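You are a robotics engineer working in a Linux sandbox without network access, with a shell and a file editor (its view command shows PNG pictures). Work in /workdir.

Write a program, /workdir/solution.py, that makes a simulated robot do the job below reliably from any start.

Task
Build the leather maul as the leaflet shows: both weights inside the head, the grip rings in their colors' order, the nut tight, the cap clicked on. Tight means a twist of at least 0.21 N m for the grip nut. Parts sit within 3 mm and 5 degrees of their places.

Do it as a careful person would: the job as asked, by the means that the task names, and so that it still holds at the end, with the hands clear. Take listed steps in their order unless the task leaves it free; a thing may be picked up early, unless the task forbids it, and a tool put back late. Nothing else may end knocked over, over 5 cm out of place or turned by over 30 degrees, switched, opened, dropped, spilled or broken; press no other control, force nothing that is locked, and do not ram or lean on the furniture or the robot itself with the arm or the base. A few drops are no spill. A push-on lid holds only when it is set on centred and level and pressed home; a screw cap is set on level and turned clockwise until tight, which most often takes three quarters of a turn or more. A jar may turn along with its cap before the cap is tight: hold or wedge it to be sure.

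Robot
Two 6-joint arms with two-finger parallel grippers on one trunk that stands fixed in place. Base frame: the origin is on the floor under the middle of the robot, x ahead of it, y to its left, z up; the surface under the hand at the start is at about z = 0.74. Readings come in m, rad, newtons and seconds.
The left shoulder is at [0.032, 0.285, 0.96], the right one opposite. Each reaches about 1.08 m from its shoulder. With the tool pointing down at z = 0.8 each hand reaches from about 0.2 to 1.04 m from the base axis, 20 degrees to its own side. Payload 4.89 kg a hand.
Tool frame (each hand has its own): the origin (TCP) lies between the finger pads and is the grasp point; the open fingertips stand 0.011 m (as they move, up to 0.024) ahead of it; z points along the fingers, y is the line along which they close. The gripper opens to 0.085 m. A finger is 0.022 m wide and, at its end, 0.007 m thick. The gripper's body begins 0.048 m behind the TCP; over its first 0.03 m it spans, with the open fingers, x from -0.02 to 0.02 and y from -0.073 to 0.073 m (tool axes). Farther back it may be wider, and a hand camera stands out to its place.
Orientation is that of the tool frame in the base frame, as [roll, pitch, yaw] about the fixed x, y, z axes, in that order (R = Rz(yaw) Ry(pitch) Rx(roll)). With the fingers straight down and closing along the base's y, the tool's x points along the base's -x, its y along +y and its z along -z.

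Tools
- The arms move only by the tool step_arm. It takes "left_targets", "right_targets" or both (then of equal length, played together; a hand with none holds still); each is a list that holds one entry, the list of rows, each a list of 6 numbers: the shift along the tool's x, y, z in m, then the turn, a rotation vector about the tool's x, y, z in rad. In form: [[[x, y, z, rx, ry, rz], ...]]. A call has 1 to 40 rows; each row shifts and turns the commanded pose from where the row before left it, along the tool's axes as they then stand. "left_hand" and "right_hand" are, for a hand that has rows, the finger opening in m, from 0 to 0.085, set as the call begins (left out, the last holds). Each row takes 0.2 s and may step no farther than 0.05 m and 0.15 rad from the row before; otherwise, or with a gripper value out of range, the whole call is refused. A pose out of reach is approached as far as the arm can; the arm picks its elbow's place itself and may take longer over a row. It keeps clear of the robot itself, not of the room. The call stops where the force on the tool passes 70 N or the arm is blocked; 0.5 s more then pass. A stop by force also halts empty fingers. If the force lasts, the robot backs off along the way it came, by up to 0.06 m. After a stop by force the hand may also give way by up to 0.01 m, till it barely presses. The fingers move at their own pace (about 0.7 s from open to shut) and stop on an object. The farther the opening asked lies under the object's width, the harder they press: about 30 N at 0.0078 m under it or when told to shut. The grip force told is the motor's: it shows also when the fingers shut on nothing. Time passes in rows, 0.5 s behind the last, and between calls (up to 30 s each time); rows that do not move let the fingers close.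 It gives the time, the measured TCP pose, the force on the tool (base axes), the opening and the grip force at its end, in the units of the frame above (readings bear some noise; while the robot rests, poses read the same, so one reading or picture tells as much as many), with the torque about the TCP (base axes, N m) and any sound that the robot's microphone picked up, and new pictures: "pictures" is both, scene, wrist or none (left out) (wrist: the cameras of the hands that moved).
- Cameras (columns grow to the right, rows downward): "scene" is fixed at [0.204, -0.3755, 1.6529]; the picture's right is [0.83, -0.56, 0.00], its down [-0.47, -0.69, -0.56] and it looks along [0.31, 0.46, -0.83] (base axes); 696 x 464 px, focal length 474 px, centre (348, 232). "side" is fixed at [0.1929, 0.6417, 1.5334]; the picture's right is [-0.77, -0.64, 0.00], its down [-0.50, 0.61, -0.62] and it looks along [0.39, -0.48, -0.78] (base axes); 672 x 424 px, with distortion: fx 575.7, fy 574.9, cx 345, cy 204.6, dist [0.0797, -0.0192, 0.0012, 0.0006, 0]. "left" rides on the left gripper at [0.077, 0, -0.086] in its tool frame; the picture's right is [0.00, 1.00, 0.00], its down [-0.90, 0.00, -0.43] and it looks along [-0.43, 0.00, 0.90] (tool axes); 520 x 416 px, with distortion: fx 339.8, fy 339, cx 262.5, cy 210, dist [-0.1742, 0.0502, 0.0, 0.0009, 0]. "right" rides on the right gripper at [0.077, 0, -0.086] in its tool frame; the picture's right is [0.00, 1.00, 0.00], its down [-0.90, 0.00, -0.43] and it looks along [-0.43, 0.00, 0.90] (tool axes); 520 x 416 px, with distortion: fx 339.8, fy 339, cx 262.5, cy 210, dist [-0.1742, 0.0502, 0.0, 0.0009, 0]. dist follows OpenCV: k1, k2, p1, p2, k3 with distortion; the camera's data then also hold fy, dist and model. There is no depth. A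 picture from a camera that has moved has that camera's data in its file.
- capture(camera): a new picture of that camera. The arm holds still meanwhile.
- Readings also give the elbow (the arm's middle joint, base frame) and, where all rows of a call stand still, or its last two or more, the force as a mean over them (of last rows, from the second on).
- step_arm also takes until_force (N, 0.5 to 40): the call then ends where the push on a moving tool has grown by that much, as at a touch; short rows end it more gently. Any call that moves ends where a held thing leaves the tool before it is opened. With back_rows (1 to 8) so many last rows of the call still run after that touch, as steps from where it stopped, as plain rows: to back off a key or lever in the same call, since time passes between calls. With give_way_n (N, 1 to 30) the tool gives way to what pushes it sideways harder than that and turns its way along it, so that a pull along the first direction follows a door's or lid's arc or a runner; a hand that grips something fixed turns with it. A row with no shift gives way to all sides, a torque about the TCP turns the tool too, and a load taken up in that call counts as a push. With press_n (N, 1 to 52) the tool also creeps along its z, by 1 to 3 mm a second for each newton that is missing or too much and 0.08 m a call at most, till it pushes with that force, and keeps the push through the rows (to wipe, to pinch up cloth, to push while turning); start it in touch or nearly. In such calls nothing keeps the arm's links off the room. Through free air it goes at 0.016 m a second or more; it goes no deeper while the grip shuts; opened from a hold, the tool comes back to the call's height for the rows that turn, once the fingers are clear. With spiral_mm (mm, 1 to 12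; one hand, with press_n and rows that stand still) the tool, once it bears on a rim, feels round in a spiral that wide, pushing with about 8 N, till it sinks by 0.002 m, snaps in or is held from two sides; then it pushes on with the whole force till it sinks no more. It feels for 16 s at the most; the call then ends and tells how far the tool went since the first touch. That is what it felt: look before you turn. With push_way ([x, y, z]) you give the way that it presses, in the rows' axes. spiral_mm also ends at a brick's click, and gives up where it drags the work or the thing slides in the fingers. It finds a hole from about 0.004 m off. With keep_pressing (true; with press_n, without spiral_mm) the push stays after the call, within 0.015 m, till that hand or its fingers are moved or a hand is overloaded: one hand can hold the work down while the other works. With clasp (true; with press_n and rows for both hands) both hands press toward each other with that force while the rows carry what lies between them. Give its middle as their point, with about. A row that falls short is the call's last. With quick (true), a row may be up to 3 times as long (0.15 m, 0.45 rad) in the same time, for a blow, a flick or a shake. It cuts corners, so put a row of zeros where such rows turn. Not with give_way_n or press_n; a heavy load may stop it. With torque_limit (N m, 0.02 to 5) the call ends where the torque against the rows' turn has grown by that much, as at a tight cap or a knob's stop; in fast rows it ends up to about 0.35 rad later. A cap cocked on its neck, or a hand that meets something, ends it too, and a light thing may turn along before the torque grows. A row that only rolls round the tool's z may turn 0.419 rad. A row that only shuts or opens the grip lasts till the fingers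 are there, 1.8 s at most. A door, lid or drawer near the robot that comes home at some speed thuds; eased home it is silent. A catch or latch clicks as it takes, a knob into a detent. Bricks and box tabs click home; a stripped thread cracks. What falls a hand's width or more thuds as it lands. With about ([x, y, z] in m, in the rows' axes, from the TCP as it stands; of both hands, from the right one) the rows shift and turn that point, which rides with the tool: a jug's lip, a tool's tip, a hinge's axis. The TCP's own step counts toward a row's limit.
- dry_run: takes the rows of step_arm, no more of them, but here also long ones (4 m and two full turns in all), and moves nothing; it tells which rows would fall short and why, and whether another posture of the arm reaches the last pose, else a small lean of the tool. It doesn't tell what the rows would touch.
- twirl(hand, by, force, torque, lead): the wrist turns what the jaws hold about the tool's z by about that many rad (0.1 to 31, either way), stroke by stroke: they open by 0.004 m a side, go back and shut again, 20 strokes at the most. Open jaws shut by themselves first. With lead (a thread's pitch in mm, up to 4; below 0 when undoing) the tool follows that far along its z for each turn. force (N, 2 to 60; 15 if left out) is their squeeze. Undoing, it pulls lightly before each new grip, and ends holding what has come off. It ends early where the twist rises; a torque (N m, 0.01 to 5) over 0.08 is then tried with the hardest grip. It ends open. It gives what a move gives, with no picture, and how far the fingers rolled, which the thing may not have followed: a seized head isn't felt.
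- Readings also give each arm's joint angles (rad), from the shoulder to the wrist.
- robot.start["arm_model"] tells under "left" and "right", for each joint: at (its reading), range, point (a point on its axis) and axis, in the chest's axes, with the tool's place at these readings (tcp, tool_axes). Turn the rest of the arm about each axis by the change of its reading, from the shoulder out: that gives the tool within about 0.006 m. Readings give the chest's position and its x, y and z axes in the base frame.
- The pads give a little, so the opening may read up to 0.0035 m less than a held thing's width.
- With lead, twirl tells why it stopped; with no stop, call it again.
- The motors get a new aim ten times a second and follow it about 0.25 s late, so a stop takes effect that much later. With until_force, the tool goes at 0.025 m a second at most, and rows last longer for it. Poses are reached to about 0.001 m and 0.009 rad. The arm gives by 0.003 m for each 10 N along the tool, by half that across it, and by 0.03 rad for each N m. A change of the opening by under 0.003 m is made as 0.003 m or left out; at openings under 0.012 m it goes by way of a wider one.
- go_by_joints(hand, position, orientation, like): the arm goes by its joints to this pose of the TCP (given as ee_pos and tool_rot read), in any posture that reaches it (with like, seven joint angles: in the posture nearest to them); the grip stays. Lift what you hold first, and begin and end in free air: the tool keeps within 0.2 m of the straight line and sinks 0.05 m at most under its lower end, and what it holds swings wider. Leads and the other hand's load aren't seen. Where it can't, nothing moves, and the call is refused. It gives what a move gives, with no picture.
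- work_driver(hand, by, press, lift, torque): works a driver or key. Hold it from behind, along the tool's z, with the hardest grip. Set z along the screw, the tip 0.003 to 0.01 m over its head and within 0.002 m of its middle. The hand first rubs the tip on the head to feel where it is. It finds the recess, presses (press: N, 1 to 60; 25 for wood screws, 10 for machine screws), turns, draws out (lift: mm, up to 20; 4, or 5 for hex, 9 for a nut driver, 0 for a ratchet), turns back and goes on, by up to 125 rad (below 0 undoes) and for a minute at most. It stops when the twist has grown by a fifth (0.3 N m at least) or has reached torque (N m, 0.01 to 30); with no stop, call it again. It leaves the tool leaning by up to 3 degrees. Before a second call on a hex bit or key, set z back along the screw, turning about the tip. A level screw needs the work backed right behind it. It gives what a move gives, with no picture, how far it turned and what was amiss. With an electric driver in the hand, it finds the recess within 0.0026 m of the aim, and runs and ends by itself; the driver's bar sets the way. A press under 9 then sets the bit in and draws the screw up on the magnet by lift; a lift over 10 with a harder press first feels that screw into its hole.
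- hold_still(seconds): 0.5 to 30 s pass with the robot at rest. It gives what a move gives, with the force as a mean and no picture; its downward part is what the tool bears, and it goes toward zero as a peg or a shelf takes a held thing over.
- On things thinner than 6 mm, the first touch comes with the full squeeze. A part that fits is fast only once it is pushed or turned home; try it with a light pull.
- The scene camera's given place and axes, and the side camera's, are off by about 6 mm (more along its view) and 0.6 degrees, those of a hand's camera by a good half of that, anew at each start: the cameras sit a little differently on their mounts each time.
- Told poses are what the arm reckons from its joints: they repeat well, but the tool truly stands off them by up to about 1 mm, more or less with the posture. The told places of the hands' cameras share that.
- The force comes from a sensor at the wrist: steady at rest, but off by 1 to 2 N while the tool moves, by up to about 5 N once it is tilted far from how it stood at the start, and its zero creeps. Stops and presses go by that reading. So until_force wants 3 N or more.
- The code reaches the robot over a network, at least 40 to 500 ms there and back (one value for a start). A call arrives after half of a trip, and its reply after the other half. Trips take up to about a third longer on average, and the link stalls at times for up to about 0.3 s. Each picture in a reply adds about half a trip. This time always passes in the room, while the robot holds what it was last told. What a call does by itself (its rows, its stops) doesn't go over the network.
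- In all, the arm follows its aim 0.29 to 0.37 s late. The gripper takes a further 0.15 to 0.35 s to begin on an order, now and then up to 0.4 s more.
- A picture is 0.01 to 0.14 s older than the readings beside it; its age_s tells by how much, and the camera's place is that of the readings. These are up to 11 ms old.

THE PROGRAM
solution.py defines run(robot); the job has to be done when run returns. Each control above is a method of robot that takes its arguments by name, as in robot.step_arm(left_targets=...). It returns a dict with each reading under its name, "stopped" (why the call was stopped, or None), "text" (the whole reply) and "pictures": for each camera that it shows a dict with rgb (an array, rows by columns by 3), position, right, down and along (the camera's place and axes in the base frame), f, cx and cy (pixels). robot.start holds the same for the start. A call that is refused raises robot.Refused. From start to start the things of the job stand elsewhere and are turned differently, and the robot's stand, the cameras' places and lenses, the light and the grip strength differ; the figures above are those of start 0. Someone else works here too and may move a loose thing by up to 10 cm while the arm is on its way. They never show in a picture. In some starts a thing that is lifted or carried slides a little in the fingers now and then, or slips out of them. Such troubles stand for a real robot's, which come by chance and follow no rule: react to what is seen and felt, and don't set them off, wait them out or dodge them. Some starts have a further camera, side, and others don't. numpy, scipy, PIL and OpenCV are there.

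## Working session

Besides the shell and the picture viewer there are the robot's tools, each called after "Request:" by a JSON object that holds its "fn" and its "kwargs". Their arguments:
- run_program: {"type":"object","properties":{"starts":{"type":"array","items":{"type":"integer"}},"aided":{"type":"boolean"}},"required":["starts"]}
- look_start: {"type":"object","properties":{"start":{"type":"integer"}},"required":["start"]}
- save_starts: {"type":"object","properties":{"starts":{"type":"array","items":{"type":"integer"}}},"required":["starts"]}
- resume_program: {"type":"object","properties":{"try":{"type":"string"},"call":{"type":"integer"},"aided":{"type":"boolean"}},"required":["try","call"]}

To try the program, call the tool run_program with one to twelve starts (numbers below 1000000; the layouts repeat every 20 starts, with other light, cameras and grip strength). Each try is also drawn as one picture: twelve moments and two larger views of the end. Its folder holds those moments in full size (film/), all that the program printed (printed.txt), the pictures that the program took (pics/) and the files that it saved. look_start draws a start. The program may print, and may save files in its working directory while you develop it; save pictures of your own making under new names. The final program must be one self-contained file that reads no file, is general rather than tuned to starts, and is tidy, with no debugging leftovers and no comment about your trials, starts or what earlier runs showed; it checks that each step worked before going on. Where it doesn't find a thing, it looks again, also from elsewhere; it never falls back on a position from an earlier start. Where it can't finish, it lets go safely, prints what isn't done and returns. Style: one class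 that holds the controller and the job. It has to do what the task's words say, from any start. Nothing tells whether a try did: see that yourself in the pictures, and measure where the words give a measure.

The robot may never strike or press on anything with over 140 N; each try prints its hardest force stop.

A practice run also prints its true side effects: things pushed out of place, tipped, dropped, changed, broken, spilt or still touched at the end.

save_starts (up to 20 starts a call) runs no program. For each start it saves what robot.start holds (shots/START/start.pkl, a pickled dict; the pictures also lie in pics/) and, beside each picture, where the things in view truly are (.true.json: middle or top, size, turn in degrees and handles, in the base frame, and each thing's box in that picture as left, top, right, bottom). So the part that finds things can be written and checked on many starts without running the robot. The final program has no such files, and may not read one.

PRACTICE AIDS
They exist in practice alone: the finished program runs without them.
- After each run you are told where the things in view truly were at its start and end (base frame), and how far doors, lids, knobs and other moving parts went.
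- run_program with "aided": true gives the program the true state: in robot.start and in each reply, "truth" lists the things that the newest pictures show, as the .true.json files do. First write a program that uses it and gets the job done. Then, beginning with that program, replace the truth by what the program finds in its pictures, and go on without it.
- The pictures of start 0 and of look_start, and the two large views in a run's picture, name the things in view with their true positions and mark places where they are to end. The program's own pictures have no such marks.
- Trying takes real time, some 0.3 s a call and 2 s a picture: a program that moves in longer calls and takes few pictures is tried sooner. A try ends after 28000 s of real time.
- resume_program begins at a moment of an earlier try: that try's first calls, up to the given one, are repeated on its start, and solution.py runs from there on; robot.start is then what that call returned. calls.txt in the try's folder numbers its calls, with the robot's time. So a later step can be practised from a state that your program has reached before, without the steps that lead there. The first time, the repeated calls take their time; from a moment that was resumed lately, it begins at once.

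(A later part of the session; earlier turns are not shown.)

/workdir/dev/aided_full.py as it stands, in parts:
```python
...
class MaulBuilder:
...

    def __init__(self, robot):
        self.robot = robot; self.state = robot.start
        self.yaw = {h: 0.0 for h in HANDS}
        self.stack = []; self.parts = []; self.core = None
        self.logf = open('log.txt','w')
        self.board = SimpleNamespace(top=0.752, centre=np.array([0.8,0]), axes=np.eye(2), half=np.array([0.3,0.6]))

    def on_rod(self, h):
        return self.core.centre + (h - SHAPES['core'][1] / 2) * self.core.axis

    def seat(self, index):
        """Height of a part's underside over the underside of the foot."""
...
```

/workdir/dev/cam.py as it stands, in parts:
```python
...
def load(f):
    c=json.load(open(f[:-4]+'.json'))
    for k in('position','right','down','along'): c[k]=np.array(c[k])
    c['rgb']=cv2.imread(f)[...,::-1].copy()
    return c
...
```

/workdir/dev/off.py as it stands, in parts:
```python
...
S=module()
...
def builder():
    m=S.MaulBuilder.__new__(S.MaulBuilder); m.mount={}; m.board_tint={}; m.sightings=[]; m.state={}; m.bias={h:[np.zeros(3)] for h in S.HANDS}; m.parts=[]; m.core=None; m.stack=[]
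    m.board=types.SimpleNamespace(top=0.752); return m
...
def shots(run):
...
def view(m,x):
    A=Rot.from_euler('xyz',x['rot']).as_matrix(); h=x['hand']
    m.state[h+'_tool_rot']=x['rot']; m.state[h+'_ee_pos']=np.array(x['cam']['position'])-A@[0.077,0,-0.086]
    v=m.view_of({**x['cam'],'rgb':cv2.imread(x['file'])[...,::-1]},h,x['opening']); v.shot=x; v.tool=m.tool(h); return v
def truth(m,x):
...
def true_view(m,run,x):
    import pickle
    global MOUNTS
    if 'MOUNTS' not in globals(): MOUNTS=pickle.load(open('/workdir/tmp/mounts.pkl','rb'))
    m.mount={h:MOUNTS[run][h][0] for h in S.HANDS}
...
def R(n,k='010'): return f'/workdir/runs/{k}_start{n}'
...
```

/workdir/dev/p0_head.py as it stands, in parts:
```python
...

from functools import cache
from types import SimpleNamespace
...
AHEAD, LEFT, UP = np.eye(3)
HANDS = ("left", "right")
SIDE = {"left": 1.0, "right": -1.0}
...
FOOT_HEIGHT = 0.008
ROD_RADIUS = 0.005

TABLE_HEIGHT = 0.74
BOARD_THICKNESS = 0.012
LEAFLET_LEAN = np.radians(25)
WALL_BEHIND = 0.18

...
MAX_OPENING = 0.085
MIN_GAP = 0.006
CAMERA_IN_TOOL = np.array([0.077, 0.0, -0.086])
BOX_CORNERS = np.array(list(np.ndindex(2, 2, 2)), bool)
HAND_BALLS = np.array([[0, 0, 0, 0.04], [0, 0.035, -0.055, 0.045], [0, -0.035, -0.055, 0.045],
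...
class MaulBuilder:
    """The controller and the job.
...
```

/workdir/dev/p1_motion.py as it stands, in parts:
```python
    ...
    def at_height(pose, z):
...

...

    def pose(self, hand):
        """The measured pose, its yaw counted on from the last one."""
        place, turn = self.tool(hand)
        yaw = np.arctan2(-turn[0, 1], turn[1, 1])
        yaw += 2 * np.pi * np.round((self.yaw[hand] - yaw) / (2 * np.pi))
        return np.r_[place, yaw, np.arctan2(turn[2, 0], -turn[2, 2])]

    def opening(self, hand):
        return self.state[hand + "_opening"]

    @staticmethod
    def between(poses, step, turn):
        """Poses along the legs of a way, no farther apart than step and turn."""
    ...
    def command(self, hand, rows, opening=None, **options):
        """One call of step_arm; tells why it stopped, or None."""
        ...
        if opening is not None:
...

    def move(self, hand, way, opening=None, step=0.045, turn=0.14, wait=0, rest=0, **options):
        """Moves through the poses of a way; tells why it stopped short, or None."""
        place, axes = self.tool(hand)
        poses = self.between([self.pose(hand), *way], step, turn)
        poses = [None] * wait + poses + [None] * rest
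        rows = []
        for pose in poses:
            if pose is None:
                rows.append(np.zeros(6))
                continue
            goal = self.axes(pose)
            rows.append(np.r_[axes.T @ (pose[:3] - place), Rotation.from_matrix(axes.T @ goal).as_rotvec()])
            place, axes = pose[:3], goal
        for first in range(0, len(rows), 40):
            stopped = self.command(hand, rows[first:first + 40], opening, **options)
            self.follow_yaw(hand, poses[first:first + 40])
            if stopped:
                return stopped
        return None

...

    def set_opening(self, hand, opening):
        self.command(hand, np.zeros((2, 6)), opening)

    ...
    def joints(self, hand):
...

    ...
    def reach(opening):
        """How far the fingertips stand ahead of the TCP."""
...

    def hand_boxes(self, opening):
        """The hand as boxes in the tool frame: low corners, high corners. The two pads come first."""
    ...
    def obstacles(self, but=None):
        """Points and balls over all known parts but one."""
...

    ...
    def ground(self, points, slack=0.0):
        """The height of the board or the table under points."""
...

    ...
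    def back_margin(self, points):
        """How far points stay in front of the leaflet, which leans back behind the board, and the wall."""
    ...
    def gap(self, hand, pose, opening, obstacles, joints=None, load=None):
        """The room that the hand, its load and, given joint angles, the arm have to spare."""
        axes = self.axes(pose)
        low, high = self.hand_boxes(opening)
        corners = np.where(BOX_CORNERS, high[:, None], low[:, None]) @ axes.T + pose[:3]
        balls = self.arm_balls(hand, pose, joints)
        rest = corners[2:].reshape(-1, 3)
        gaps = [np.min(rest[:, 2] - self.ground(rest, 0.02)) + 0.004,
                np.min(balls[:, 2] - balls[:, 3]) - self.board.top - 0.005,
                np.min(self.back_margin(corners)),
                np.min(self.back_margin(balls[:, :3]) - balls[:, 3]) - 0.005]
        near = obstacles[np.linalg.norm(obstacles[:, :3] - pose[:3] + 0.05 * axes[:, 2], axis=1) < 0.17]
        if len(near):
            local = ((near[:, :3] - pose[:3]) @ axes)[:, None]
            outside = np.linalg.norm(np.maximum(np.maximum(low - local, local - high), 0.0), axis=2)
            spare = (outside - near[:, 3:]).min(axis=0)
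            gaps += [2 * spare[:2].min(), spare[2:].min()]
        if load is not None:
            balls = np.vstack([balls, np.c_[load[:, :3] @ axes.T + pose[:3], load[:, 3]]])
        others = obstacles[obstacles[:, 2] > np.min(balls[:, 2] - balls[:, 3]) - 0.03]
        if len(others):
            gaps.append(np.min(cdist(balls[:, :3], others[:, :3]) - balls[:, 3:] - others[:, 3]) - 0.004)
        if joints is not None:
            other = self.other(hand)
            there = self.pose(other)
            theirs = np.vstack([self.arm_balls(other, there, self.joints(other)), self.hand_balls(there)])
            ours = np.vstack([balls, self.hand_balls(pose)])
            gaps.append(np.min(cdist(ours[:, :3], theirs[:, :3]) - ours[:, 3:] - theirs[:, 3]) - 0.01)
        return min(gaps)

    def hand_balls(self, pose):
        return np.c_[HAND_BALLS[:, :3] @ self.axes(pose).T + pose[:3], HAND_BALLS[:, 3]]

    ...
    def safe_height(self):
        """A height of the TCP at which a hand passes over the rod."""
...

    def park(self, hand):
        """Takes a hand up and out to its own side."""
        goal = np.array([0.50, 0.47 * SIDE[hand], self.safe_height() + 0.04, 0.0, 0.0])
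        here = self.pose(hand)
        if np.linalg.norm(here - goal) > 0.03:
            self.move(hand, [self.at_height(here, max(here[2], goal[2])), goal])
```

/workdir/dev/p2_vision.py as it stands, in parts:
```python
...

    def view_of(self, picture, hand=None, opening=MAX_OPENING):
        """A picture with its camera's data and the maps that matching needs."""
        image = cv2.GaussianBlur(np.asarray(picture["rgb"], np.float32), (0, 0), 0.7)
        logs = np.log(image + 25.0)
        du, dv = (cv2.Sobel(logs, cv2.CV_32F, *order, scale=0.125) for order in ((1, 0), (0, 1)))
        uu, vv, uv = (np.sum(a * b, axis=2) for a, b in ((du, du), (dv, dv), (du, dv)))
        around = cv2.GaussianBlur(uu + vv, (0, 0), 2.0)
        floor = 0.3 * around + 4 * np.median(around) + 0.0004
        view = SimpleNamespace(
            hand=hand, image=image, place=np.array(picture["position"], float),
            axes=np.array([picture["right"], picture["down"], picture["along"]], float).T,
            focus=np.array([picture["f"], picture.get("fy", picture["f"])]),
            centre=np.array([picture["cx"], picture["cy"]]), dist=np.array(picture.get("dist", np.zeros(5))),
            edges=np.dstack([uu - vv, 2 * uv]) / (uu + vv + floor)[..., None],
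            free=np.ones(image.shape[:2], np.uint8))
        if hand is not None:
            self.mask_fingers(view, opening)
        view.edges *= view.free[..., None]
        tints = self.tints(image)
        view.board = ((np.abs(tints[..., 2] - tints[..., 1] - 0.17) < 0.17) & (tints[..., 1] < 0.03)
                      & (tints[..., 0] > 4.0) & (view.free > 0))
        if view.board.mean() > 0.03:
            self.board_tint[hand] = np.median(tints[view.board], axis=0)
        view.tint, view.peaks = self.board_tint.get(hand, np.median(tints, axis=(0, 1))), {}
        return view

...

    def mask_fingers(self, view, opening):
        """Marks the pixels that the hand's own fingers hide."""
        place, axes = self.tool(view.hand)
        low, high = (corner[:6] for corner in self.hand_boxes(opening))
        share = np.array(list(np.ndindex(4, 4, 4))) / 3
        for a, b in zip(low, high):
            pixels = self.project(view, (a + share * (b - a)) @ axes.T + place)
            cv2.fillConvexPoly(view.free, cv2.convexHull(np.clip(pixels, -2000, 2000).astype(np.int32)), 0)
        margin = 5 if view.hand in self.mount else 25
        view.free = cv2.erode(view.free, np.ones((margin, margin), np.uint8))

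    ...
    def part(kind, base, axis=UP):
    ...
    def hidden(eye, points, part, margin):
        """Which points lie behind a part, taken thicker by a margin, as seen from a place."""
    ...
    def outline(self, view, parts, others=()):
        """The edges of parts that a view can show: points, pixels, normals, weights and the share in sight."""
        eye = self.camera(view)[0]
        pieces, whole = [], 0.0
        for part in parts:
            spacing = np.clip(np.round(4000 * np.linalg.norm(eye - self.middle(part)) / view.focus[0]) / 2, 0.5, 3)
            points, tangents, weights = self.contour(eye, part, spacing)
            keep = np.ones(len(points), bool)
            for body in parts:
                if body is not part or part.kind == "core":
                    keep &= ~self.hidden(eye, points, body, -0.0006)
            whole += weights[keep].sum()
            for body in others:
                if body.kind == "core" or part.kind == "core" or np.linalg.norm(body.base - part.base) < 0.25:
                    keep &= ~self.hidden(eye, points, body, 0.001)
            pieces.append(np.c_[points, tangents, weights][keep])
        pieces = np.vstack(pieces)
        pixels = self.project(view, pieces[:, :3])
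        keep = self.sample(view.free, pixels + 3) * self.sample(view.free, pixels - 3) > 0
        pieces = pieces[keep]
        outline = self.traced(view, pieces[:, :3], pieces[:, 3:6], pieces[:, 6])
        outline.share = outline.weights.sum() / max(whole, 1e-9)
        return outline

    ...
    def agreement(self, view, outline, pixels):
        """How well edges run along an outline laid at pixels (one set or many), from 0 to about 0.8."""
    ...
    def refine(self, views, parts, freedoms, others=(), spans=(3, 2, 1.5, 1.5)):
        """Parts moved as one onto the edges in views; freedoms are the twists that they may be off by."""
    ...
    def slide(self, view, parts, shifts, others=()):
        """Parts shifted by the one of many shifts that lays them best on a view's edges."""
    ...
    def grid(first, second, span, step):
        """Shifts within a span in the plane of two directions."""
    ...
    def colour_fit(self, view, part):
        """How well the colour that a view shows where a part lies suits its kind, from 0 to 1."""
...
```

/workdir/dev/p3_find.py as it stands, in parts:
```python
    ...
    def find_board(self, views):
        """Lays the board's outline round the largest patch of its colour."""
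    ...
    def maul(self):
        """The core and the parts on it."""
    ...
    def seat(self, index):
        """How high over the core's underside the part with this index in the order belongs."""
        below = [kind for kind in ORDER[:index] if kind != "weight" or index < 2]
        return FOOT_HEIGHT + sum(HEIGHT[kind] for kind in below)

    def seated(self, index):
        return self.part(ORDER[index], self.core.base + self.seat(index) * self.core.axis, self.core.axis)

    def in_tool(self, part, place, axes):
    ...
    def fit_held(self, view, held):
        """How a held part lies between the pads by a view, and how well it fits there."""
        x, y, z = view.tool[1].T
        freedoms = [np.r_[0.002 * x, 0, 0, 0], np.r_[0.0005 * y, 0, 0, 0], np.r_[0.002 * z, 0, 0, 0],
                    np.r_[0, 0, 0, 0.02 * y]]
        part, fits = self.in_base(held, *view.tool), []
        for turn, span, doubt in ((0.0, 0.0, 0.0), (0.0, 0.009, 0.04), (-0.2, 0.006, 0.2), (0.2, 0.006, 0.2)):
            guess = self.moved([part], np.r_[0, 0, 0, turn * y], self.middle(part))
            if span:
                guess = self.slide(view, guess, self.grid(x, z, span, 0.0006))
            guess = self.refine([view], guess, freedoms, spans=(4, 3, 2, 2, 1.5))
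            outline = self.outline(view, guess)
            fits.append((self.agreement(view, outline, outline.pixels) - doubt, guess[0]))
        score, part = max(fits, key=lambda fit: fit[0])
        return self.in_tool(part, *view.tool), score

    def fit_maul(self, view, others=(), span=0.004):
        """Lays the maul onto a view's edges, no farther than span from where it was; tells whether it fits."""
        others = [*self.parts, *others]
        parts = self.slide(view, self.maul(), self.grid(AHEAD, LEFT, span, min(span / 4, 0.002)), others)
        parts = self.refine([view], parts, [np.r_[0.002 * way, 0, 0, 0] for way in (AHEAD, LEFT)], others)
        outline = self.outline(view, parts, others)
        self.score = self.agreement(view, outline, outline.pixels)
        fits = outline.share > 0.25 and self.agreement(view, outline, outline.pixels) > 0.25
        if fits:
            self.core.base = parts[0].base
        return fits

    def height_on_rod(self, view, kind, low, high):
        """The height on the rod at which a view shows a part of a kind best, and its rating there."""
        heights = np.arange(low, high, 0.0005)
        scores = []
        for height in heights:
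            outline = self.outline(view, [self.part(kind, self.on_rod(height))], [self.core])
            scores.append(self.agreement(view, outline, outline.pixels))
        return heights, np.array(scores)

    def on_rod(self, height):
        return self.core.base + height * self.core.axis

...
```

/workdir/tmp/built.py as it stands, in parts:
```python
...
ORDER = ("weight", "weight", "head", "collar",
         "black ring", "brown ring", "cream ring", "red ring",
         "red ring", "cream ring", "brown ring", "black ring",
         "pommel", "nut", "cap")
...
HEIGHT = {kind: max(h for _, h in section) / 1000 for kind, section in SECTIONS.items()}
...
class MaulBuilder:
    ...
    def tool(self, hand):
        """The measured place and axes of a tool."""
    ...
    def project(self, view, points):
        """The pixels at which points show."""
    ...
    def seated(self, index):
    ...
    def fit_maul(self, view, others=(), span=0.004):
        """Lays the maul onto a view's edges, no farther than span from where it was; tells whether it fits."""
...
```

```bash
cd /workdir; python3 - <<'E'
s=open('/workdir/dev/p2_vision.py').read()
old='''            for body in others:
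                if body.kind == "core" or part.kind == "core" or np.linalg.norm(body.base - part.base) < 0.25:
                    keep &= ~self.hidden(eye, points, body, 0.001)
'''
new='''            sight = (part.base - eye) / np.linalg.norm(part.base - eye)
            for body in others:
                aside = body.base - eye - sight * ((body.base - eye) @ sight)
                if aside @ aside < (HEIGHT[body.kind] + HEIGHT[part.kind] + 0.06) ** 2:
                    keep &= ~self.hidden(eye, points, body, 0.001)
'''
assert old in s
open('/workdir/dev/p2_vision.py','w').write(s.replace(old,new))
E
cat > tmp/seat.py <<'E'
import sys,pickle,os,time; sys.path.insert(0,'/workdir/dev')
from off import *
import collections
res=collections.defaultdict(list)
for n in (0,2,3,8,9,10,11,12,13,16):
    run=R(n); m=builder(); sh=shots(run)
    for x in sh[:6]: true_view(m,run,x)
    for x in sh:
        tag=x['tag'].split(' ',1)
        if tag[0] not in('held','after'): continue
        v=true_view(m,run,x); T=truth(m,x); c=[p for p in T if p.kind=='core']
        if not c: continue
        m.core=c[0]; m.built=x['n']; oth=[]
        if tag[0]=='held':
            tp=[p for p in T if p.kind==tag[1] and p.base[2]>0.85 and np.linalg.norm(p.base-v.tool[0])<0.09]
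            if not tp: continue
            oth=[min(tp,key=lambda p:np.linalg.norm(p.base-v.tool[0]))]
        m.fit_maul(v,oth)
        def sc(i):
            p=m.seated(i); o=m.outline(v,[p],[m.core]+oth)
            if o.share<0.5: return None
            q=m.refine([v],[p],[np.r_[0.0005*w,0,0,0] for w in np.eye(3)],[m.core]+oth)[0]; o=m.outline(v,[q],[m.core]+oth)
            return m.agreement(v,o,o.pixels),m.colour_fit(v,q),(q.base-p.base)[2]*1000
        if tag[0]=='after' and x['n']>3 or tag[0]=='held' and 0<x['n']<=2:
            r=sc(x['n']-1)
            if r: res[x['n']-1,'yes'].append(r)
        if tag[0]=='held' and x['n']<14:
            r=sc(x['n'])
            if r: res[x['n'],'no'].append(r)
for k in sorted(res): 
    a=np.array(res[k]); print(k[0],S.ORDER[k[0]],k[1],np.sort(a[:,0]).round(2),'col',a[:,1].min().round(2),a[:,1].max().round(2),'dz',np.abs(a[:,2]).max().round(1))
E
OMP_NUM_THREADS=1 python3 tmp/seat.py
```

```text
0 weight no [-0.01 -0.01  0.01  0.03  0.05  0.07  0.08  0.08  0.09  0.11] col 0.49 1.0 dz 0.2
0 weight yes [0.58 0.63 0.65 0.65 0.65 0.67 0.67 0.67 0.68 0.69] col 1.0 1.0 dz 0.1
1 weight no [0.12 0.12 0.12 0.14 0.14 0.2  0.2  0.2  0.2  0.23] col 0.96 1.0 dz 0.2
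3 collar no [0.05 0.06 0.06 0.07 0.08 0.08 0.08 0.08 0.19] col 0.27 0.37 dz 0.4
3 collar yes [0.57 0.59 0.62 0.64 0.66 0.69 0.69 0.7  0.74] col 0.42 1.0 dz 0.4
4 black ring no [0.45 0.46 0.5  0.51 0.54 0.54 0.55 0.58] col 0.0 0.0 dz 0.4
4 black ring yes [0.21 0.7  0.72 0.75 0.76 0.78 0.78 0.79 0.81] col 0.0 1.0 dz 0.2
5 brown ring no [0.15 0.41 0.42 0.42 0.43 0.43 0.44 0.45 0.49] col 0.0 0.0 dz 0.3
5 brown ring yes [0.48 0.66 0.68 0.68 0.68 0.68 0.69 0.69 0.71] col 0.99 1.0 dz 0.1
6 cream ring no [0.18 0.33 0.33 0.33 0.34 0.34 0.37 0.37 0.38] col 0.05 0.56 dz 0.0
6 cream ring yes [0.27 0.56 0.56 0.56 0.56 0.58 0.58 0.59 0.67] col 1.0 1.0 dz 0.2
7 red ring no [0.04 0.29 0.29 0.33 0.33 0.35 0.36 0.38 0.39] col 0.0 0.0 dz 0.1
7 red ring yes [0.4  0.77 0.77 0.78 0.79 0.79 0.79 0.8  0.8 ] col 0.99 1.0 dz 0.3
8 red ring no [0.13 0.35 0.36 0.36 0.39 0.39 0.39 0.39 0.4 ] col 0.05 1.0 dz 0.1
8 red ring yes [0.41 0.6  0.61 0.61 0.63 0.64 0.65 0.65 0.65] col 0.98 1.0 dz 0.3
9 cream ring no [0.14 0.36 0.38 0.38 0.39 0.41 0.42 0.42 0.44] col 0.0 0.04 dz 0.1
9 cream ring yes [0.47 0.78 0.79 0.79 0.79 0.8  0.8  0.81 0.82] col 1.0 1.0 dz 0.4
10 brown ring no [0.09 0.37 0.37 0.39 0.4  0.4  0.42 0.48] col 0.0 0.0 dz 0.2
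10 brown ring yes [0.34 0.41 0.73 0.74 0.75 0.76 0.76 0.76 0.77] col 0.0 1.0 dz 0.5
11 black ring no [0.06 0.11 0.34 0.35 0.36 0.37 0.37 0.38 0.39] col 0.0 0.28 dz 0.1
11 black ring yes [0.32 0.33 0.73 0.76 0.78 0.79 0.8  0.8  0.81] col 0.98 1.0 dz 0.7
12 pommel no [0.06 0.08 0.13 0.16 0.17 0.18 0.19 0.22] col 0.98 1.0 dz 0.3
12 pommel yes [0.23 0.25 0.7  0.71 0.73 0.73 0.73 0.74 0.74] col 1.0 1.0 dz 0.8
13 nut no [-0.03 -0.02 -0.    0.08  0.09  0.1   0.11  0.11] col 0.07 0.13 dz 0.2
13 nut yes [0.11 0.13 0.13 0.15 0.16 0.17 0.17 0.18] col 1.0 1.0 dz 0.1
```

```bash
cd /workdir; python3 - <<'E'
s=open('/workdir/dev/p3_find.py').read()
a=s.index('    def height_on_rod('); b=s.index('    def on_rod(')
s=s[:a]+'''    def height_on_rod(self, view, kind, low, high):
        """The height on the rod, between two, at which a view shows a part's top best, and how well."""
        outline = self.outline(view, [self.part(kind, self.on_rod(low))], [self.core])
        top = outline.points[:, 2] > self.on_rod(low + 0.6 * HEIGHT[kind])[2]
        outline.pattern *= top[:, None] * outline.weights.sum() / (outline.weights[top].sum() + 1e-9)
        rises = np.arange(0.0, high - low, 0.0004)
        scores = self.agreement(view, outline, self.project(view, outline.points + rises[:, None, None] * UP))
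        return low + rises[np.argmax(scores)], scores.max()

'''+s[b:]
open('/workdir/dev/p3_find.py','w').write(s)
s=open('/workdir/tmp/seat.py').read()
a=s.index('            q=m.refine'); b=s.index("        if tag[0]=='after'")
s=s[:a]+'''            z=m.seat(i)+0.008*(i==13); h,r=m.height_on_rod(v,p.kind,z-0.003,z+0.003); h2,r2=m.height_on_rod(v,p.kind,z+0.003,0.222)
            return r,r2,(h-z)*1000,n
'''+s[b:]
s=s[:s.index('for k in sorted(res)')]+'''for k in sorted(res): 
    a=np.array(res[k]); print(k[0],S.ORDER[k[0]],k[1],np.sort(a[:,0]).round(2),'worst',int(a[np.argmin(a[:,0]),3]),'higher',a[:,1].max().round(2),'dz',np.sort(a[:,2])[[0,len(a)//2,-1]].round(1))
'''
open('/workdir/tmp/seat.py','w').write(s)
E
OMP_NUM_THREADS=1 python3 tmp/seat.py; grep -h "grip " runs/010_*/log.txt | grep -E 'op 0.00' | cut -c1-60; grep -l -E 'grip .*op 0.00' runs/010_*/log.txt
```

```text
0 weight no [0.02 0.04 0.04 0.04 0.06 0.06 0.07 0.07 0.07 0.09] worst 12 higher 0.14 dz [0.6 2.6 2.6]
0 weight yes [0.58 0.63 0.63 0.64 0.64 0.65 0.65 0.66 0.67 0.67] worst 2 higher 0.58 dz [-1.   0.2  1. ]
1 weight no [0.06 0.1  0.1  0.11 0.11 0.15 0.17 0.18 0.18 0.2 ] worst 10 higher 0.15 dz [-3. -3. -3.]
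3 collar no [0.12 0.14 0.16 0.17 0.17 0.18 0.19 0.19 0.28] worst 2 higher 0.33 dz [3. 3. 3.]
3 collar yes [0.63 0.63 0.67 0.68 0.72 0.72 0.73 0.74 0.76] worst 16 higher 0.73 dz [-3.  -3.   0.6]
4 black ring no [0.42 0.45 0.45 0.45 0.46 0.47 0.47 0.52] worst 9 higher 0.49 dz [-3.   2.6  3. ]
4 black ring yes [0.47 0.76 0.77 0.8  0.8  0.8  0.8  0.82 0.82] worst 3 higher 0.69 dz [-3.  -1.4  3. ]
5 brown ring no [0.25 0.31 0.32 0.34 0.34 0.35 0.35 0.35 0.36] worst 3 higher 0.24 dz [-3. -3. -3.]
5 brown ring yes [0.37 0.69 0.7  0.7  0.7  0.72 0.72 0.73 0.76] worst 3 higher 0.66 dz [-3.  -0.6  0.2]
6 cream ring no [0.14 0.18 0.19 0.2  0.21 0.21 0.21 0.21 0.23] worst 3 higher 0.14 dz [-3. -3. -3.]
6 cream ring yes [0.13 0.61 0.63 0.64 0.65 0.66 0.68 0.71 0.72] worst 3 higher 0.69 dz [-3.   1.4  1.8]
7 red ring no [0.   0.17 0.19 0.2  0.21 0.22 0.26 0.28 0.28] worst 3 higher 0.19 dz [-3. -3. -3.]
7 red ring yes [0.24 0.74 0.76 0.77 0.77 0.78 0.78 0.78 0.79] worst 3 higher 0.74 dz [-3.   0.2  1. ]
8 red ring no [0.08 0.24 0.24 0.25 0.26 0.27 0.28 0.28 0.29] worst 3 higher 0.18 dz [-3. -3. -3.]
8 red ring yes [0.29 0.75 0.77 0.77 0.78 0.8  0.8  0.82 0.82] worst 3 higher 0.74 dz [-3.   0.2  1. ]
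9 cream ring no [0.06 0.2  0.22 0.24 0.24 0.25 0.26 0.26 0.28] worst 3 higher 0.17 dz [-3. -3. -3.]
9 cream ring yes [0.27 0.8  0.82 0.83 0.83 0.83 0.84 0.84 0.84] worst 3 higher 0.8 dz [-3.   1.   1.8]
10 brown ring no [-0.    0.14  0.16  0.17  0.17  0.17  0.23  0.23] worst 3 higher 0.17 dz [-3.  -3.  -0.2]
10 brown ring yes [0.13 0.15 0.67 0.68 0.7  0.72 0.75 0.77 0.79] worst 3 higher 0.68 dz [-3.   0.2  1. ]
11 black ring no [-0.02  0.01  0.09  0.11  0.11  0.13  0.13  0.14  0.16] worst 3 higher 0.13 dz [-3. -3.  3.]
11 black ring yes [0.1  0.15 0.68 0.76 0.76 0.79 0.79 0.79 0.81] worst 3 higher 0.63 dz [-3.   0.6  1. ]
12 pommel no [0.06 0.08 0.09 0.1  0.1  0.1  0.12 0.16] worst 3 higher 0.11 dz [-3.  -0.2  0.2]
12 pommel yes [0.06 0.08 0.74 0.75 0.76 0.77 0.77 0.78 0.79] worst 0 higher 0.56 dz [-3.   0.2  0.6]
13 nut no [0.02 0.02 0.07 0.08 0.11 0.12 0.13 0.14] worst 3 higher 0.06 dz [-3.  -3.   1.8]
13 nut yes [0.73 0.77 0.77 0.78 0.78 0.78 0.79 0.8 ] worst 2 higher 0.66 dz [-0.2  0.6  1.4]
```

```bash
cd /workdir; cut -c1-420 runs/008_start1/log.txt | head -40; echo; cut -c1-300 runs/009_start1/log.txt | tail -32; python3 - <<'E'
import pickle
s=pickle.load(open('/workdir/shots/1/start.pkl','rb')); print(list(s)); print(s['arm_model']['left']); print(s['text'][:1500])
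E
```

```text
gap 0.009836553740754412 (np.float64(0.009836553740754412), array([0.32768997, 0.90890495, 0.        , 2.13580004, 3.83167555,
       0.84828868, 2.55872005]))
345.7 pre right [ 0.487  -0.0132  0.7917 -1.9189  1.01  ] F [-1.3, -2.7, 0.9] T [0.01, -0.05, 0.06] op 0.0729 0.1 
349.0 at right [ 0.5074  0.0416  0.7733 -1.9199  1.01  ] F [-2.2, -2.7, 0.4] T [0.06, -0.14, -0.05] op 0.0729 0.2 
351.4 hold right [ 0.5072  0.0416  0.7734 -1.9199  1.012 ] F [-0.9, -2.2, 0.7] T [0.01, 0.06, 0.03] op 0.0556 43.5 
capture keys ['stopped', 'text', 'taken', 'truth', 'pictures'] taken
held [('core', [0.511, 0.052, 0.863], -178.0, 0), ('head', [0.511, 0.052, 0.79], 82.0, 0), ('pommel', [0.511, 0.052, 0.942], -64.0, 0), ('nut', [0.511, 0.052, 0.963], -47.0, 0), ('cap', [0.744, 0.01, 0.76], -141.0, 0)]
355.0 nut left [ 0.509   0.0513  0.9849 -0.0016  0.004 ] F [0.6, -1.5, 0.1] T [0.22, 0.08, 0.03] op 0.04 0.0 
398.6 twirl left [ 5.1060e-01  5.1300e-02  9.8380e-01 -3.0786e+00 -3.0000e-03] F [1.0, -2.0, -0.5] T [0.29, 0.15, 0.02] op 0.0413 0.0 fingers rolled: 12.497 | strokes: 5
.5]
left_mean force: [0.92, -2.11, -0.49]
left_wrist_torque: [0.29, 0.15, 0.02]
left_opening: 0.0413
left_finger_force: 0.0
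left_joint angles: [0.459, 0.251, 0.0, 1.698, 1.937, 1.583, -2.62]
left_elbow: [0.1511, 0.3671, 1.3719]
right_ee_pos: [0.5071, 0.0416, 0.7734]
right_tool_rot: [-3.136, -1.014, 1.217]
right_force: [-2.0, -3.5, 0.2]
right_mean force: [-1.97, -3.31, 0.29]
right_wrist_torque: [0.14, 0.01, -0.01]
right_opening: 0.0556
right_finger_force: 44.0
right_joint angles: [0.325, 0.909, 0.0, 2.138, 3.833, 0.845, 2.559]
right_elbow: [0.3761, -0.306, 1.2209]
chest position: [0.0, 0.0, 0.96]
chest axes: [[1.0, 0.0, 0.0], [0.0, 1.0, 0.0], [0.0, 0.0, 1.0]]
fingers rolled: 12.497
strokes: 5 [-2.0, -3.5, 0.2] [0.14, 0.01, -0.01]
t [('core', [0.511, 0.052, 0.863], -177.0, 0), ('head', [0.511, 0.052, 0.79], 82.0, 0), ('pommel', [0.511, 0.052, 0.942], -64.0, 0), ('nut', [0.511, 0.052, 0.96], -43.0, 0), ('cap', [0.744, 0.01, 0.76], -141.0, 0)]
450.0 twirl left [ 5.1130e-01  5.1700e-02  9.8200e-01 -3.0146e+00  2.0000e-03] F [0.9, -0.9, -0.2] T [0.14, 0.12, 0.01] op 0.0413 0.1 fingers rolled: 12.497 | strokes: 5
 [-1.8, -2.8, 0.5] [0.1, 0.04, 0.01]
t [('core', [0.511, 0.052, 0.863], -177.0, 0), ('head', [0.511, 0.052, 0.79], 83.0, 0), ('pommel', [0.511, 0.052, 0.943], -64.0, 0), ('nut', [0.511, 0.052, 0.958], -38.0, 0), ('cap', [0.744, 0.01, 0.76], -141.0, 0)]
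503.2 twirl left [ 0.5114  0.0515  0.9803 -2.9446  0.004 ] F [0.4, -0.9, -1.2] T [0.14, 0.06, 0.02] op 0.0413 0.1 fingers rolled: 12.497 | strokes: 5
 [-0.6, -1.9, -0.1] [0.11, 0.05, 0.04]
t [('core', [0.511, 0.052, 0.863], -177.0, 0), ('head', [0.511, 0.052, 0.79], 83.0, 0), ('pommel', [0.511, 0.052, 0.943], -64.0, 0), ('nut', [0.511, 0.052, 0.955], -34.0, 0), ('cap', [0.744, 0.01, 0.76], -141.0, 0)]
528.0 twirl left [ 0.5109  0.0518  0.9804  0.3126 -0.    ] F [0.4, -0.6, 0.1] T [0.1, 0.08, 0.02] op 0.0413 0.1 fingers rolled: 0.803 | strokes: 2 | stopped: the twist at the wrist rose to the torque asked for
 [-1.2, -2.8, 1.5] [-0.02, 0.09, 0.08]
t [('core', [0.511, 0.052, 0.863], -177.0, 0), ('head', [0.511, 0.052, 0.79], 83.0, 0), ('pommel', [0.511, 0.052, 0.943], -64.0, 0), ('nut', [0.511, 0.052, 0.955], -88.0, 0), ('cap', [0.744, 0.01, 0.76], -141.0, 0)]

433.9 inc left [ 0.5118  0.0514  0.9743 -0.6966 -0.002 ] F [0.0, -1.4, 0.1] T [0.28, -0.1, 0.09] op 0.0281 42.5 
   right [0.13, 0.37, -0.02]
435.2 inc left [ 0.5115  0.0515  0.9743 -0.7316 -0.003 ] F [2.0, -2.1, 0.2] T [0.13, 0.28, 0.11] op 0.0281 42.3 
   right [0.13, -0.38, -0.08]
t [('core', [0.511, 0.052, 0.863], -178.0, 0), ('nut', [0.51, 0.052, 0.955], -45.0, 0)]
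436.8 inc left [ 0.5116  0.0514  0.9743 -0.7556 -0.003 ] F [2.3, -2.3, 0.4] T [0.11, 0.29, 0.09] op 0.0281 42.7 
   right [0.04, -0.42, -0.07]
438.1 inc left [ 0.5117  0.0513  0.9743 -0.7886 -0.003 ] F [2.5, -2.1, 0.1] T [0.11, 0.38, 0.11] op 0.0281 42.6 
   right [0.11, -0.36, -0.11]
439.6 inc left [ 0.5117  0.0512  0.9743 -0.8166 -0.003 ] F [0.0, -0.8, 0.0] T [0.19, -0.24, 0.07] op 0.0281 42.5 
   right [0.04, 0.37, 0.0]
t [('core', [0.511, 0.052, 0.863], -178.0, 0), ('nut', [0.511, 0.052, 0.955], -50.0, 0)]
441.2 inc left [ 0.5113  0.0513  0.9743 -0.8486 -0.005 ] F [1.6, -1.7, 0.2] T [0.15, 0.14, 0.18] op 0.0281 42.4 
   right [0.05, -0.12, -0.19]
442.5 inc left [ 0.5115  0.0512  0.9743 -0.8796 -0.003 ] F [0.1, -0.9, 0.1] T [0.26, -0.17, 0.08] op 0.0281 42.0 
   right [0.09, 0.44, -0.07]
443.9 inc left [ 0.5116  0.0511  0.9743 -0.9076 -0.005 ] F [-0.3, -1.5, 0.3] T [0.32, -0.12, 0.12] op 0.0281 42.3 
   right [0.13, 0.38, -0.14]
t [('core', [0.511, 0.052, 0.863], -178.0, 0), ('nut', [0.511, 0.052, 0.955], -55.0, 0)]
445.6 open left [ 0.5119  0.052   0.9742 -0.9096 -0.003 ] F [0.7, -1.5, 0.1] T [0.22, 0.11, 0.02] op 0.0397 0.1 
455.4 grip left [7.444e-01 1.020e-02 7.796e-01 6.000e-04 5.000e-03] F [0.6, -1.5, 0.2] T [0.21, 0.08, 0.02] op 0.0216 44.0 
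459.7 top left [ 5.1170e-01  5.1400e-02  1.0079e+00  6.0000e-04 -2.0000e-03] F [0.2, -1.1, -0.1] T [0.15, 0.01, 0.0] op 0.0216 43.6 
462.4 touch left [ 5.118e-01  5.140e-02  9.937e-01  6.000e-04 -2.000e-03] F [0.4, -1.5, 1.5] T [0.22, 0.04, 0.01] op 0.0216 43.9 stopped in row 10 (left hand): the force on the tool changed by as much as was asked; the commanded pose now lies on the row's line, as far along as the tool got
t [('nut', [0.512, 0.051, 0.955], -55.0, 0), ('cap', [0.512, 0.051, 0.974], -141.0, 0)]
464.6 press8 left [ 5.115e-01  5.130e-02  9.935e-01 -4.000e-04 -5.000e-03] F [0.9, -1.9, 7.4] T [0.28, 0.02, 0.01] op 0.0216 43.8 
t [('nut', [0.512, 0.051, 0.955], -55.0, 0), ('cap', [0.512, 0.051, 0.974], -141.0, 1)]
466.8 press16 left [ 5.117e-01  5.130e-02  9.927e-01 -4.000e-04 -5.000e-03] F [-0.3, -0.1, 16.5] T [0.22, 0.13, 0.0] op 0.0216 43.8 heard: snap
t [('nut', [0.512, 0.051, 0.955], -55.0, 0), ('cap', [0.512, 0.051, 0.973], -141.0, 0)]
469.0 press25 left [ 5.118e-01  5.120e-02  9.926e-01 -4.000e-04 -9.000e-03] F [-1.3, 0.3, 25.0] T [0.28, 0.14, -0.01] op 0.0216 44.0 
t [('nut', [0.512, 0.051, 0.955], -55.0, 0), ('cap', [0.512, 0.051, 0.973], -141.0, 0)]
470.3 pull left [ 5.119e-01  5.130e-02  9.927e-01  6.000e-04 -4.000e-03] F [0.3, -0.5, 0.7] T [0.09, 0.08, 0.0] op 0.0216 43.7 stopped in row 2 (left hand): the force on the tool changed by as much as was asked; the commanded pose now lies on the row's line, as far along as the tool got
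476.1 off right [ 0.4874 -0.014   0.7914 -1.9185  1.012 ] F [-0.1, -1.7, 0.2] T [0.0, 0.04, 0.15] op 0.0721 0.0 
['stopped', 'text', 'time', 'left_ee_pos', 'left_tool_rot', 'left_force', 'left_wrist_torque', 'left_opening', 'left_finger_force', 'left_joint angles', 'left_elbow', 'right_ee_pos', 'right_tool_rot', 'right_force', 'right_wrist_torque', 'right_opening', 'right_finger_force', 'right_joint angles', 'right_elbow', 'chest position', 'chest axes', 'pictures', 'arm_model']
{'at': [0.18117, 0.0171, 0.0, 1.67342, 1.69192, 1.57027, 0.18082], 'range': [[-2.96706, 2.96706], [-1.65806, 1.95477], [0.0, 0.0], [0.03491, 2.86234], [-1.15192, 4.76475], [-2.96706, 2.96706], [-3.05433, 3.05433]], 'point': [[0.06, 0.42, 0.0], [0.0351, 0.2843, 0.0], [0.0351, 0.2843, 0.0], [0.0659, 0.4118, 0.4249], [0.4487, 0.3417, 0.3781], [0.4258, 0.2167, 0.3781], [0.5243, 0.1986, 0.2782]], 'axis': [[0.0, 0.0, -1.0], [0.1802, 0.9836, 0.0], [0.0, 0.0, 0.0], [0.1802, 0.9836, 0.0], [-0.1802, -0.9836, 0.0], [0.9836, -0.1802, 0.0013], [-0.0012, 0.0007, 1.0]], 'slides': [False, False, False, False, False, False, False], 'tcp': [0.5245, 0.1985, 0.1362], 'tool_axes': [[-1.0, 0.0004, -0.0012], [0.0004, 1.0, -0.0007], [0.0012, -0.0007, -1.0]]}
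time: 0.0
left_ee_pos: [0.5246, 0.1986, 1.0961]
left_tool_rot: [-3.141, 0.002, -3.142]
left_force: [0.0, 0.0, 0.0]
left_wrist_torque: [0.0, 0.0, 0.0]
left_opening: 0.0853
left_finger_force: 0.1
left_joint angles: [0.182, 0.017, 0.0, 1.674, 1.691, 1.571, 0.182]
left_elbow: [0.066, 0.4121, 1.385]
right_ee_pos: [0.5148, -0.2214, 1.0883]
right_tool_rot: [-3.141, 0.0, -3.142]
right_force: [0.0, 0.0, 0.0]
right_wrist_torque: [0.0, 0.0, 0.0]
right_opening: 0.0853
right_finger_force: 0.1
right_joint angles: [0.138, -0.024, 0.0, 1.735, 1.71, 1.571, 0.138]
right_elbow: [0.049, -0.4142, 1.385]
chest position: [0.0, 0.0, 0.96]
chest axes: [[1.0, 0.0, 0.0], [0.0, 1.0, 0.0], [0.0, 0.0, 1.0]]
```

```bash
cd /workdir; python3 - <<'E'
s=open('dev/p1_motion.py').read()
a=s.index('    def pose(self, hand):'); b=s.index('    def opening(self, hand):')
s=s[:a]+'''    def pose(self, hand):
        """The measured pose; the joints tell how many whole turns its yaw has made."""
        place, turn = self.tool(hand)
        model = self.robot.start["arm_model"][hand]
        about = (np.arctan2(-model["tool_axes"][1][0], model["tool_axes"][1][1])
                 + (self.joints(hand) - model["at"]) @ np.array(model["axis"])[:, 2])
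        yaw = np.arctan2(-turn[0, 1], turn[1, 1])
        yaw += 2 * np.pi * np.round((about - yaw) / (2 * np.pi))
        return np.r_[place, yaw, np.arctan2(turn[2, 0], -turn[2, 2])]

'''+s[b:]
a=s.index('    def move(self, hand, way'); b=s.index('    def set_opening(')
s=s[:a]+'''    def move(self, hand, way, opening=None, step=0.045, **options):
        """Moves through the poses of a way; tells why it stopped short, or None."""
        place, axes = self.tool(hand)
        rows = []
        for pose in self.between([self.pose(hand), *way], step, 0.13):
            goal = self.axes(pose)
            rows.append(np.r_[axes.T @ (pose[:3] - place), Rotation.from_matrix(axes.T @ goal).as_rotvec()])
            place, axes = pose[:3], goal
        for first in range(0, len(rows), 40):
            stopped = self.command(hand, rows[first:first + 40], opening, **options)
            if stopped:
                return stopped
        return None

    def feel(self, hand, way, force=4.0):
        """Moves slowly through a way till the hand meets something; tells whether it did."""
        return bool(self.move(hand, way, step=0.005, until_force=force))

'''+s[b:]
old=s[s.index('        gaps = [np.min(rest[:, 2]'):s.index('        near = obstacles[')]
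new='''        gaps = [np.min(rest[:, 2] - self.ground(rest, 0.02)) + 0.004,
                np.min(balls[:, 2] - balls[:, 3]) - self.board.top - 0.005]
        if load is not None:
            balls = np.vstack([balls, np.c_[load[:, :3] @ axes.T + pose[:3], load[:, 3]]])
        gaps += [np.min(self.back_margin(corners)), np.min(self.back_margin(balls[:, :3]) - balls[:, 3]) - 0.005]
'''
s=s.replace(old,new)
s=s.replace('''        if load is not None:
            balls = np.vstack([balls, np.c_[load[:, :3] @ axes.T + pose[:3], load[:, 3]]])
        others =''','''        others =''')
s=s.replace('''    def hand_balls(self, pose):''','''    def pad_height(self, pose, opening):
        """How high over the board or the table the pads stay while they shut from an opening to 0.014 less."""
        points = np.array([(x, side * y, self.reach(width) - back) for width in (opening, opening - 0.014)
                           for y in (width / 2, width / 2 + 0.008) for side in (-1, 1)
                           for x in np.linspace(-0.011, 0.011, 7) for back in (0.0, 0.007, 0.015)])
        points = points @ self.axes(pose).T + pose[:3]
        return np.min(points[:, 2] - self.ground(points, 0.002))

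    def hand_balls(self, pose):''')
s=s.replace('''    def park(self, hand):
        """Takes a hand up and out to its own side."""
        goal = np.array([0.50, 0.47 * SIDE[hand], self.safe_height() + 0.04, 0.0, 0.0])
        here = self.pose(hand)
        if np.linalg.norm(here - goal) > 0.03:
            self.move(hand, [self.at_height(here, max(here[2], goal[2])), goal])
''','''    def rise(self, hand):
        """Takes a hand straight up over the rod's height."""
        here = self.pose(hand)
        if here[2] < self.safe_height() - 0.003:
            self.move(hand, [self.at_height(here, self.safe_height())])

    def park(self, hand):
        """Takes a hand up and out to its own side."""
        goal = np.array([0.50, 0.47 * SIDE[hand], self.safe_height() + 0.04, 0.0, 0.0])
        if np.linalg.norm(self.pose(hand) - goal) > 0.03:
            self.rise(hand)
            self.move(hand, [goal])
''')
open('dev/p1_motion.py','w').write(s)

s=open('dev/p2_vision.py').read()
s=s.replace("def view_of(self, picture, hand=None, opening=MAX_OPENING):","def view_of(self, picture, hand=None):")
s=s.replace('''            self.mask_fingers(view, opening)
''','''            view.tool = self.tool(hand)
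            view.place = view.tool[0] + view.tool[1] @ self.eye[hand]
            self.mask_fingers(view)
''')
s=s.replace('''    def mask_fingers(self, view, opening):
        """Marks the pixels that the hand's own fingers hide."""
        place, axes = self.tool(view.hand)
        low, high = (corner[:6] for corner in self.hand_boxes(opening))''','''    def mask_fingers(self, view):
        """Marks the pixels that the hand's own fingers hide."""
        place, axes = view.tool
        low, high = (corner[:6] for corner in self.hand_boxes(self.opening(view.hand)))''')
open('dev/p2_vision.py','w').write(s)

s=open('dev/p3_find.py').read()
s=s.replace('''        below = [kind for kind in ORDER[:index] if kind != "weight" or index < 2]
''','''        if ORDER[index] == "cap":
            return HEIGHT["core"] - CAP_DEPTH
        if ORDER[index] == "nut" and not self.tight:
            return THREAD_TOP
        below = [kind for kind in ORDER[:index] if kind != "weight" or index < 2]
''')
s=s.replace('''        return self.part(ORDER[index], self.core.base + self.seat(index) * self.core.axis, self.core.axis)
''','''        return self.part(ORDER[index], self.on_rod(self.seat(index)))
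''')
a=s.index('    def fit_maul('); b=s.index('    def height_on_rod(')
s=s[:a]+'''    def fit_maul(self, view, others=()):
        """Lays the maul onto a view's edges, where it stood or round about; tells whether it is there."""
        others = [*self.parts, *others]
        for span, step, enough in ((0.004, 0.001, 0.35), (0.12, 0.0025, 0.45)):
            parts = self.slide(view, self.maul(), self.grid(AHEAD, LEFT, span, step), others)
            parts = self.refine([view], parts, [np.r_[0.002 * way, 0, 0, 0] for way in (AHEAD, LEFT)], others)
            if self.score(view, parts, others) > enough:
                self.core.base = parts[0].base
                return True
        return False

    def score(self, view, parts, others=()):
        """How well a view's edges agree with parts where they are; 0 if too little of them is in sight."""
        outline = self.outline(view, parts, others)
        return self.agreement(view, outline, outline.pixels) if outline.share > 0.15 else 0.0

'''+s[b:]
s=s.replace('''            outline = self.outline(view, guess)
            fits.append((self.agreement(view, outline, outline.pixels) - doubt, guess[0]))''','''            fits.append((self.score(view, guess) - doubt, guess[0]))''')
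open('dev/p3_find.py','w').write(s)

s=open('dev/p0_head.py').read()
s=s.replace('from functools import cache','from collections import Counter\nfrom functools import cache')
s=s.replace('ROD_RADIUS = 0.005\n','ROD_RADIUS = 0.005\nTHREAD_TOP = 0.2035\nTHREAD_LEAD_MM = 1.25\nCAP_DEPTH = 0.0085\nNUT_TORQUE = 0.33\n')
s=s.replace('CAMERA_IN_TOOL = np.array([0.077, 0.0, -0.086])\n','PLAY = 0.014\nMAX_SLIDE = 0.08\nATTEMPTS = 7\nYAWS = np.radians(np.arange(-195, 196, 15))\n')
s+='''
    def __init__(self, robot):
        self.robot, self.state = robot, robot.start
        self.eye = {hand: (robot.start["pictures"][hand]["position"] - self.tool(hand)[0]) @ self.tool(hand)[1]
                    for hand in HANDS}
        self.mount, self.board_tint, self.sightings = {}, {}, []
        self.board = SimpleNamespace(top=TABLE_HEIGHT + BOARD_THICKNESS)
        self.core, self.parts, self.held, self.lost_near = None, [], {}, None
        self.built, self.tight = 0, False

'''
open('dev/p0_head.py','w').write(s)

s=open('dev/off.py').read()
s=s.replace("m.bias={h:[np.zeros(3)] for h in S.HANDS};","m.eye={h:np.array([0.077,0,-0.086]) for h in S.HANDS}; m.tight=False; m.built=0;")
s=s.replace("    v=m.view_of({**x['cam'],'rgb':cv2.imread(x['file'])[...,::-1]},h,x['opening'])","    m.state[h+'_opening']=x['opening']\n    v=m.view_of({**x['cam'],'rgb':cv2.imread(x['file'])[...,::-1]},h)")
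open('dev/off.py','w').write(s)
E
cat > tmp/b0.py <<'E'
import sys,pickle,os,time; sys.path.insert(0,'/workdir/dev')
from off import *
for n in range(20):
    st=pickle.load(open(f'/workdir/shots/{n}/start.pkl','rb')); r=types.SimpleNamespace(start=st); out=[]
    for names in (['left','right'],list(st['pictures'])):
        m=S.MaulBuilder(r)
        V=[m.view_of(st['pictures'][c],c if c in S.HANDS else None) for c in names]
        try: m.find_board(V); out+=[(m.board.centre*1000).round(),(m.board.half*2000).round(),round(np.degrees(np.arctan2(m.board.axes[1,0],m.board.axes[0,0])))]
        except S.Trouble as e: out.append(str(e))
    th={}
    for f in glob.glob(f'/workdir/shots/{n}/pics/*.true.json'):
        for t in json.load(open(f))['things']: th[t['name']]=t
    print(n,*out,th.get('maul core',{}).get('centre'),m.eye['left']*1000,m.pose('left')[3].round(2))
E
OMP_NUM_THREADS=1 python3 tmp/b0.py
```

```text
0 [644.  93.] [327. 851.] 0 [649.  91.] [328. 847.] 0 [0.495, -0.071, 0.863] [ 77.1   -0.53 -86.8 ] 0.0
1 [637.  36.] [323. 833.] 0 [629.  35.] [319. 830.] 0 [0.511, 0.051, 0.863] [ 77.43  -0.58 -86.65] -0.0
2 [691.  40.] [325. 832.] 0 [692.  43.] [323. 826.] 0 [0.63, -0.118, 0.863] [ 76.97  -0.78 -86.75] -0.0
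3 [694.  43.] [327. 834.] 0 [693.  41.] [325. 826.] 0 [0.605, 0.075, 0.863] [ 76.3    0.06 -86.6 ] 0.0
4 [691.  40.] [319. 830.] 1 [691.  40.] [319. 829.] 1 [0.632, -0.011, 0.863] [ 76.23  -0.98 -86.75] -0.0
5 [691. -58.] [321. 836.] 0 [694. -61.] [319. 830.] 0 [0.596, -0.092, 0.863] [ 77.23   0.54 -86.56] -0.0
6 [691.  49.] [321. 822.] 0 [692.  53.] [315. 806.] 0 [0.583, 0.134, 0.863] [ 77.1   -0.17 -86.4 ] -0.0
7 [745.  -9.] [324. 818.] 0 [737. -10.] [321. 824.] 0 [0.44, -0.143, 0.756] [ 76.1    0.27 -86.2 ] 0.0
8 [644.  88.] [322. 835.] 0 [643.  87.] [324. 834.] 0 [0.514, 0.086, 0.863] [ 76.33  -0.11 -86.65] -0.0
9 [694.  42.] [331. 844.] 0 [695.  43.] [329. 838.] 0 [0.591, -0.048, 0.863] [ 76.63   0.56 -86.55] 0.0
10 [643.  39.] [326. 833.] 0 [645.  25.] [324. 814.] 0 [0.489, 0.178, 0.863] [ 76.9   -0.53 -86.9 ] 0.0
11 [643. -64.] [323. 837.] 1 [642. -62.] [323. 831.] 1 [0.578, -0.165, 0.863] [ 76.7   -0.43 -86.6 ] 0.0
12 [781. -18.] [324. 739.] 0 [781.  28.] [323. 829.] 0 [0.711, 0.061, 0.863] [ 77.23  -0.69 -86.66] -0.0
13 [742.  39.] [322. 830.] 1 [741.  45.] [321. 838.] 0 [0.621, 0.032, 0.863] [ 76.73  -0.7  -86.55] -0.0
14 [704.  -9.] [331. 830.] 0 [703.  -9.] [325. 830.] 0 [0.56, 0.024, 0.863] [ 76.5    0.39 -86.6 ] -0.0
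15 [697.  88.] [321. 840.] 0 [696.  92.] [319. 828.] 0 [0.604, 0.175, 0.863] [ 76.8   -0.81 -86.4 ] -0.0
16 [ 696. -113.] [323. 818.] 0 [ 697. -118.] [325. 808.] 0 [0.577, -0.091, 0.863] [ 77.33   0.57 -86.65] 0.0
17 [641. -54.] [324. 830.] 1 [ 642. -110.] [323. 714.] 1 [0.533, -0.003, 0.863] [ 76.7   -0.68 -86.6 ] -0.0
18 [639. -47.] [318. 821.] 1 [639. -47.] [318. 821.] 1 [0.536, -0.052, 0.863] [ 76.2  -0.1 -86.8] 0.0
19 [747. -12.] [329. 836.] 0 [747. -12.] [325. 836.] 0 [0.639, -0.052, 0.863] [ 76.43  -0.18 -86.85] -0.0
```

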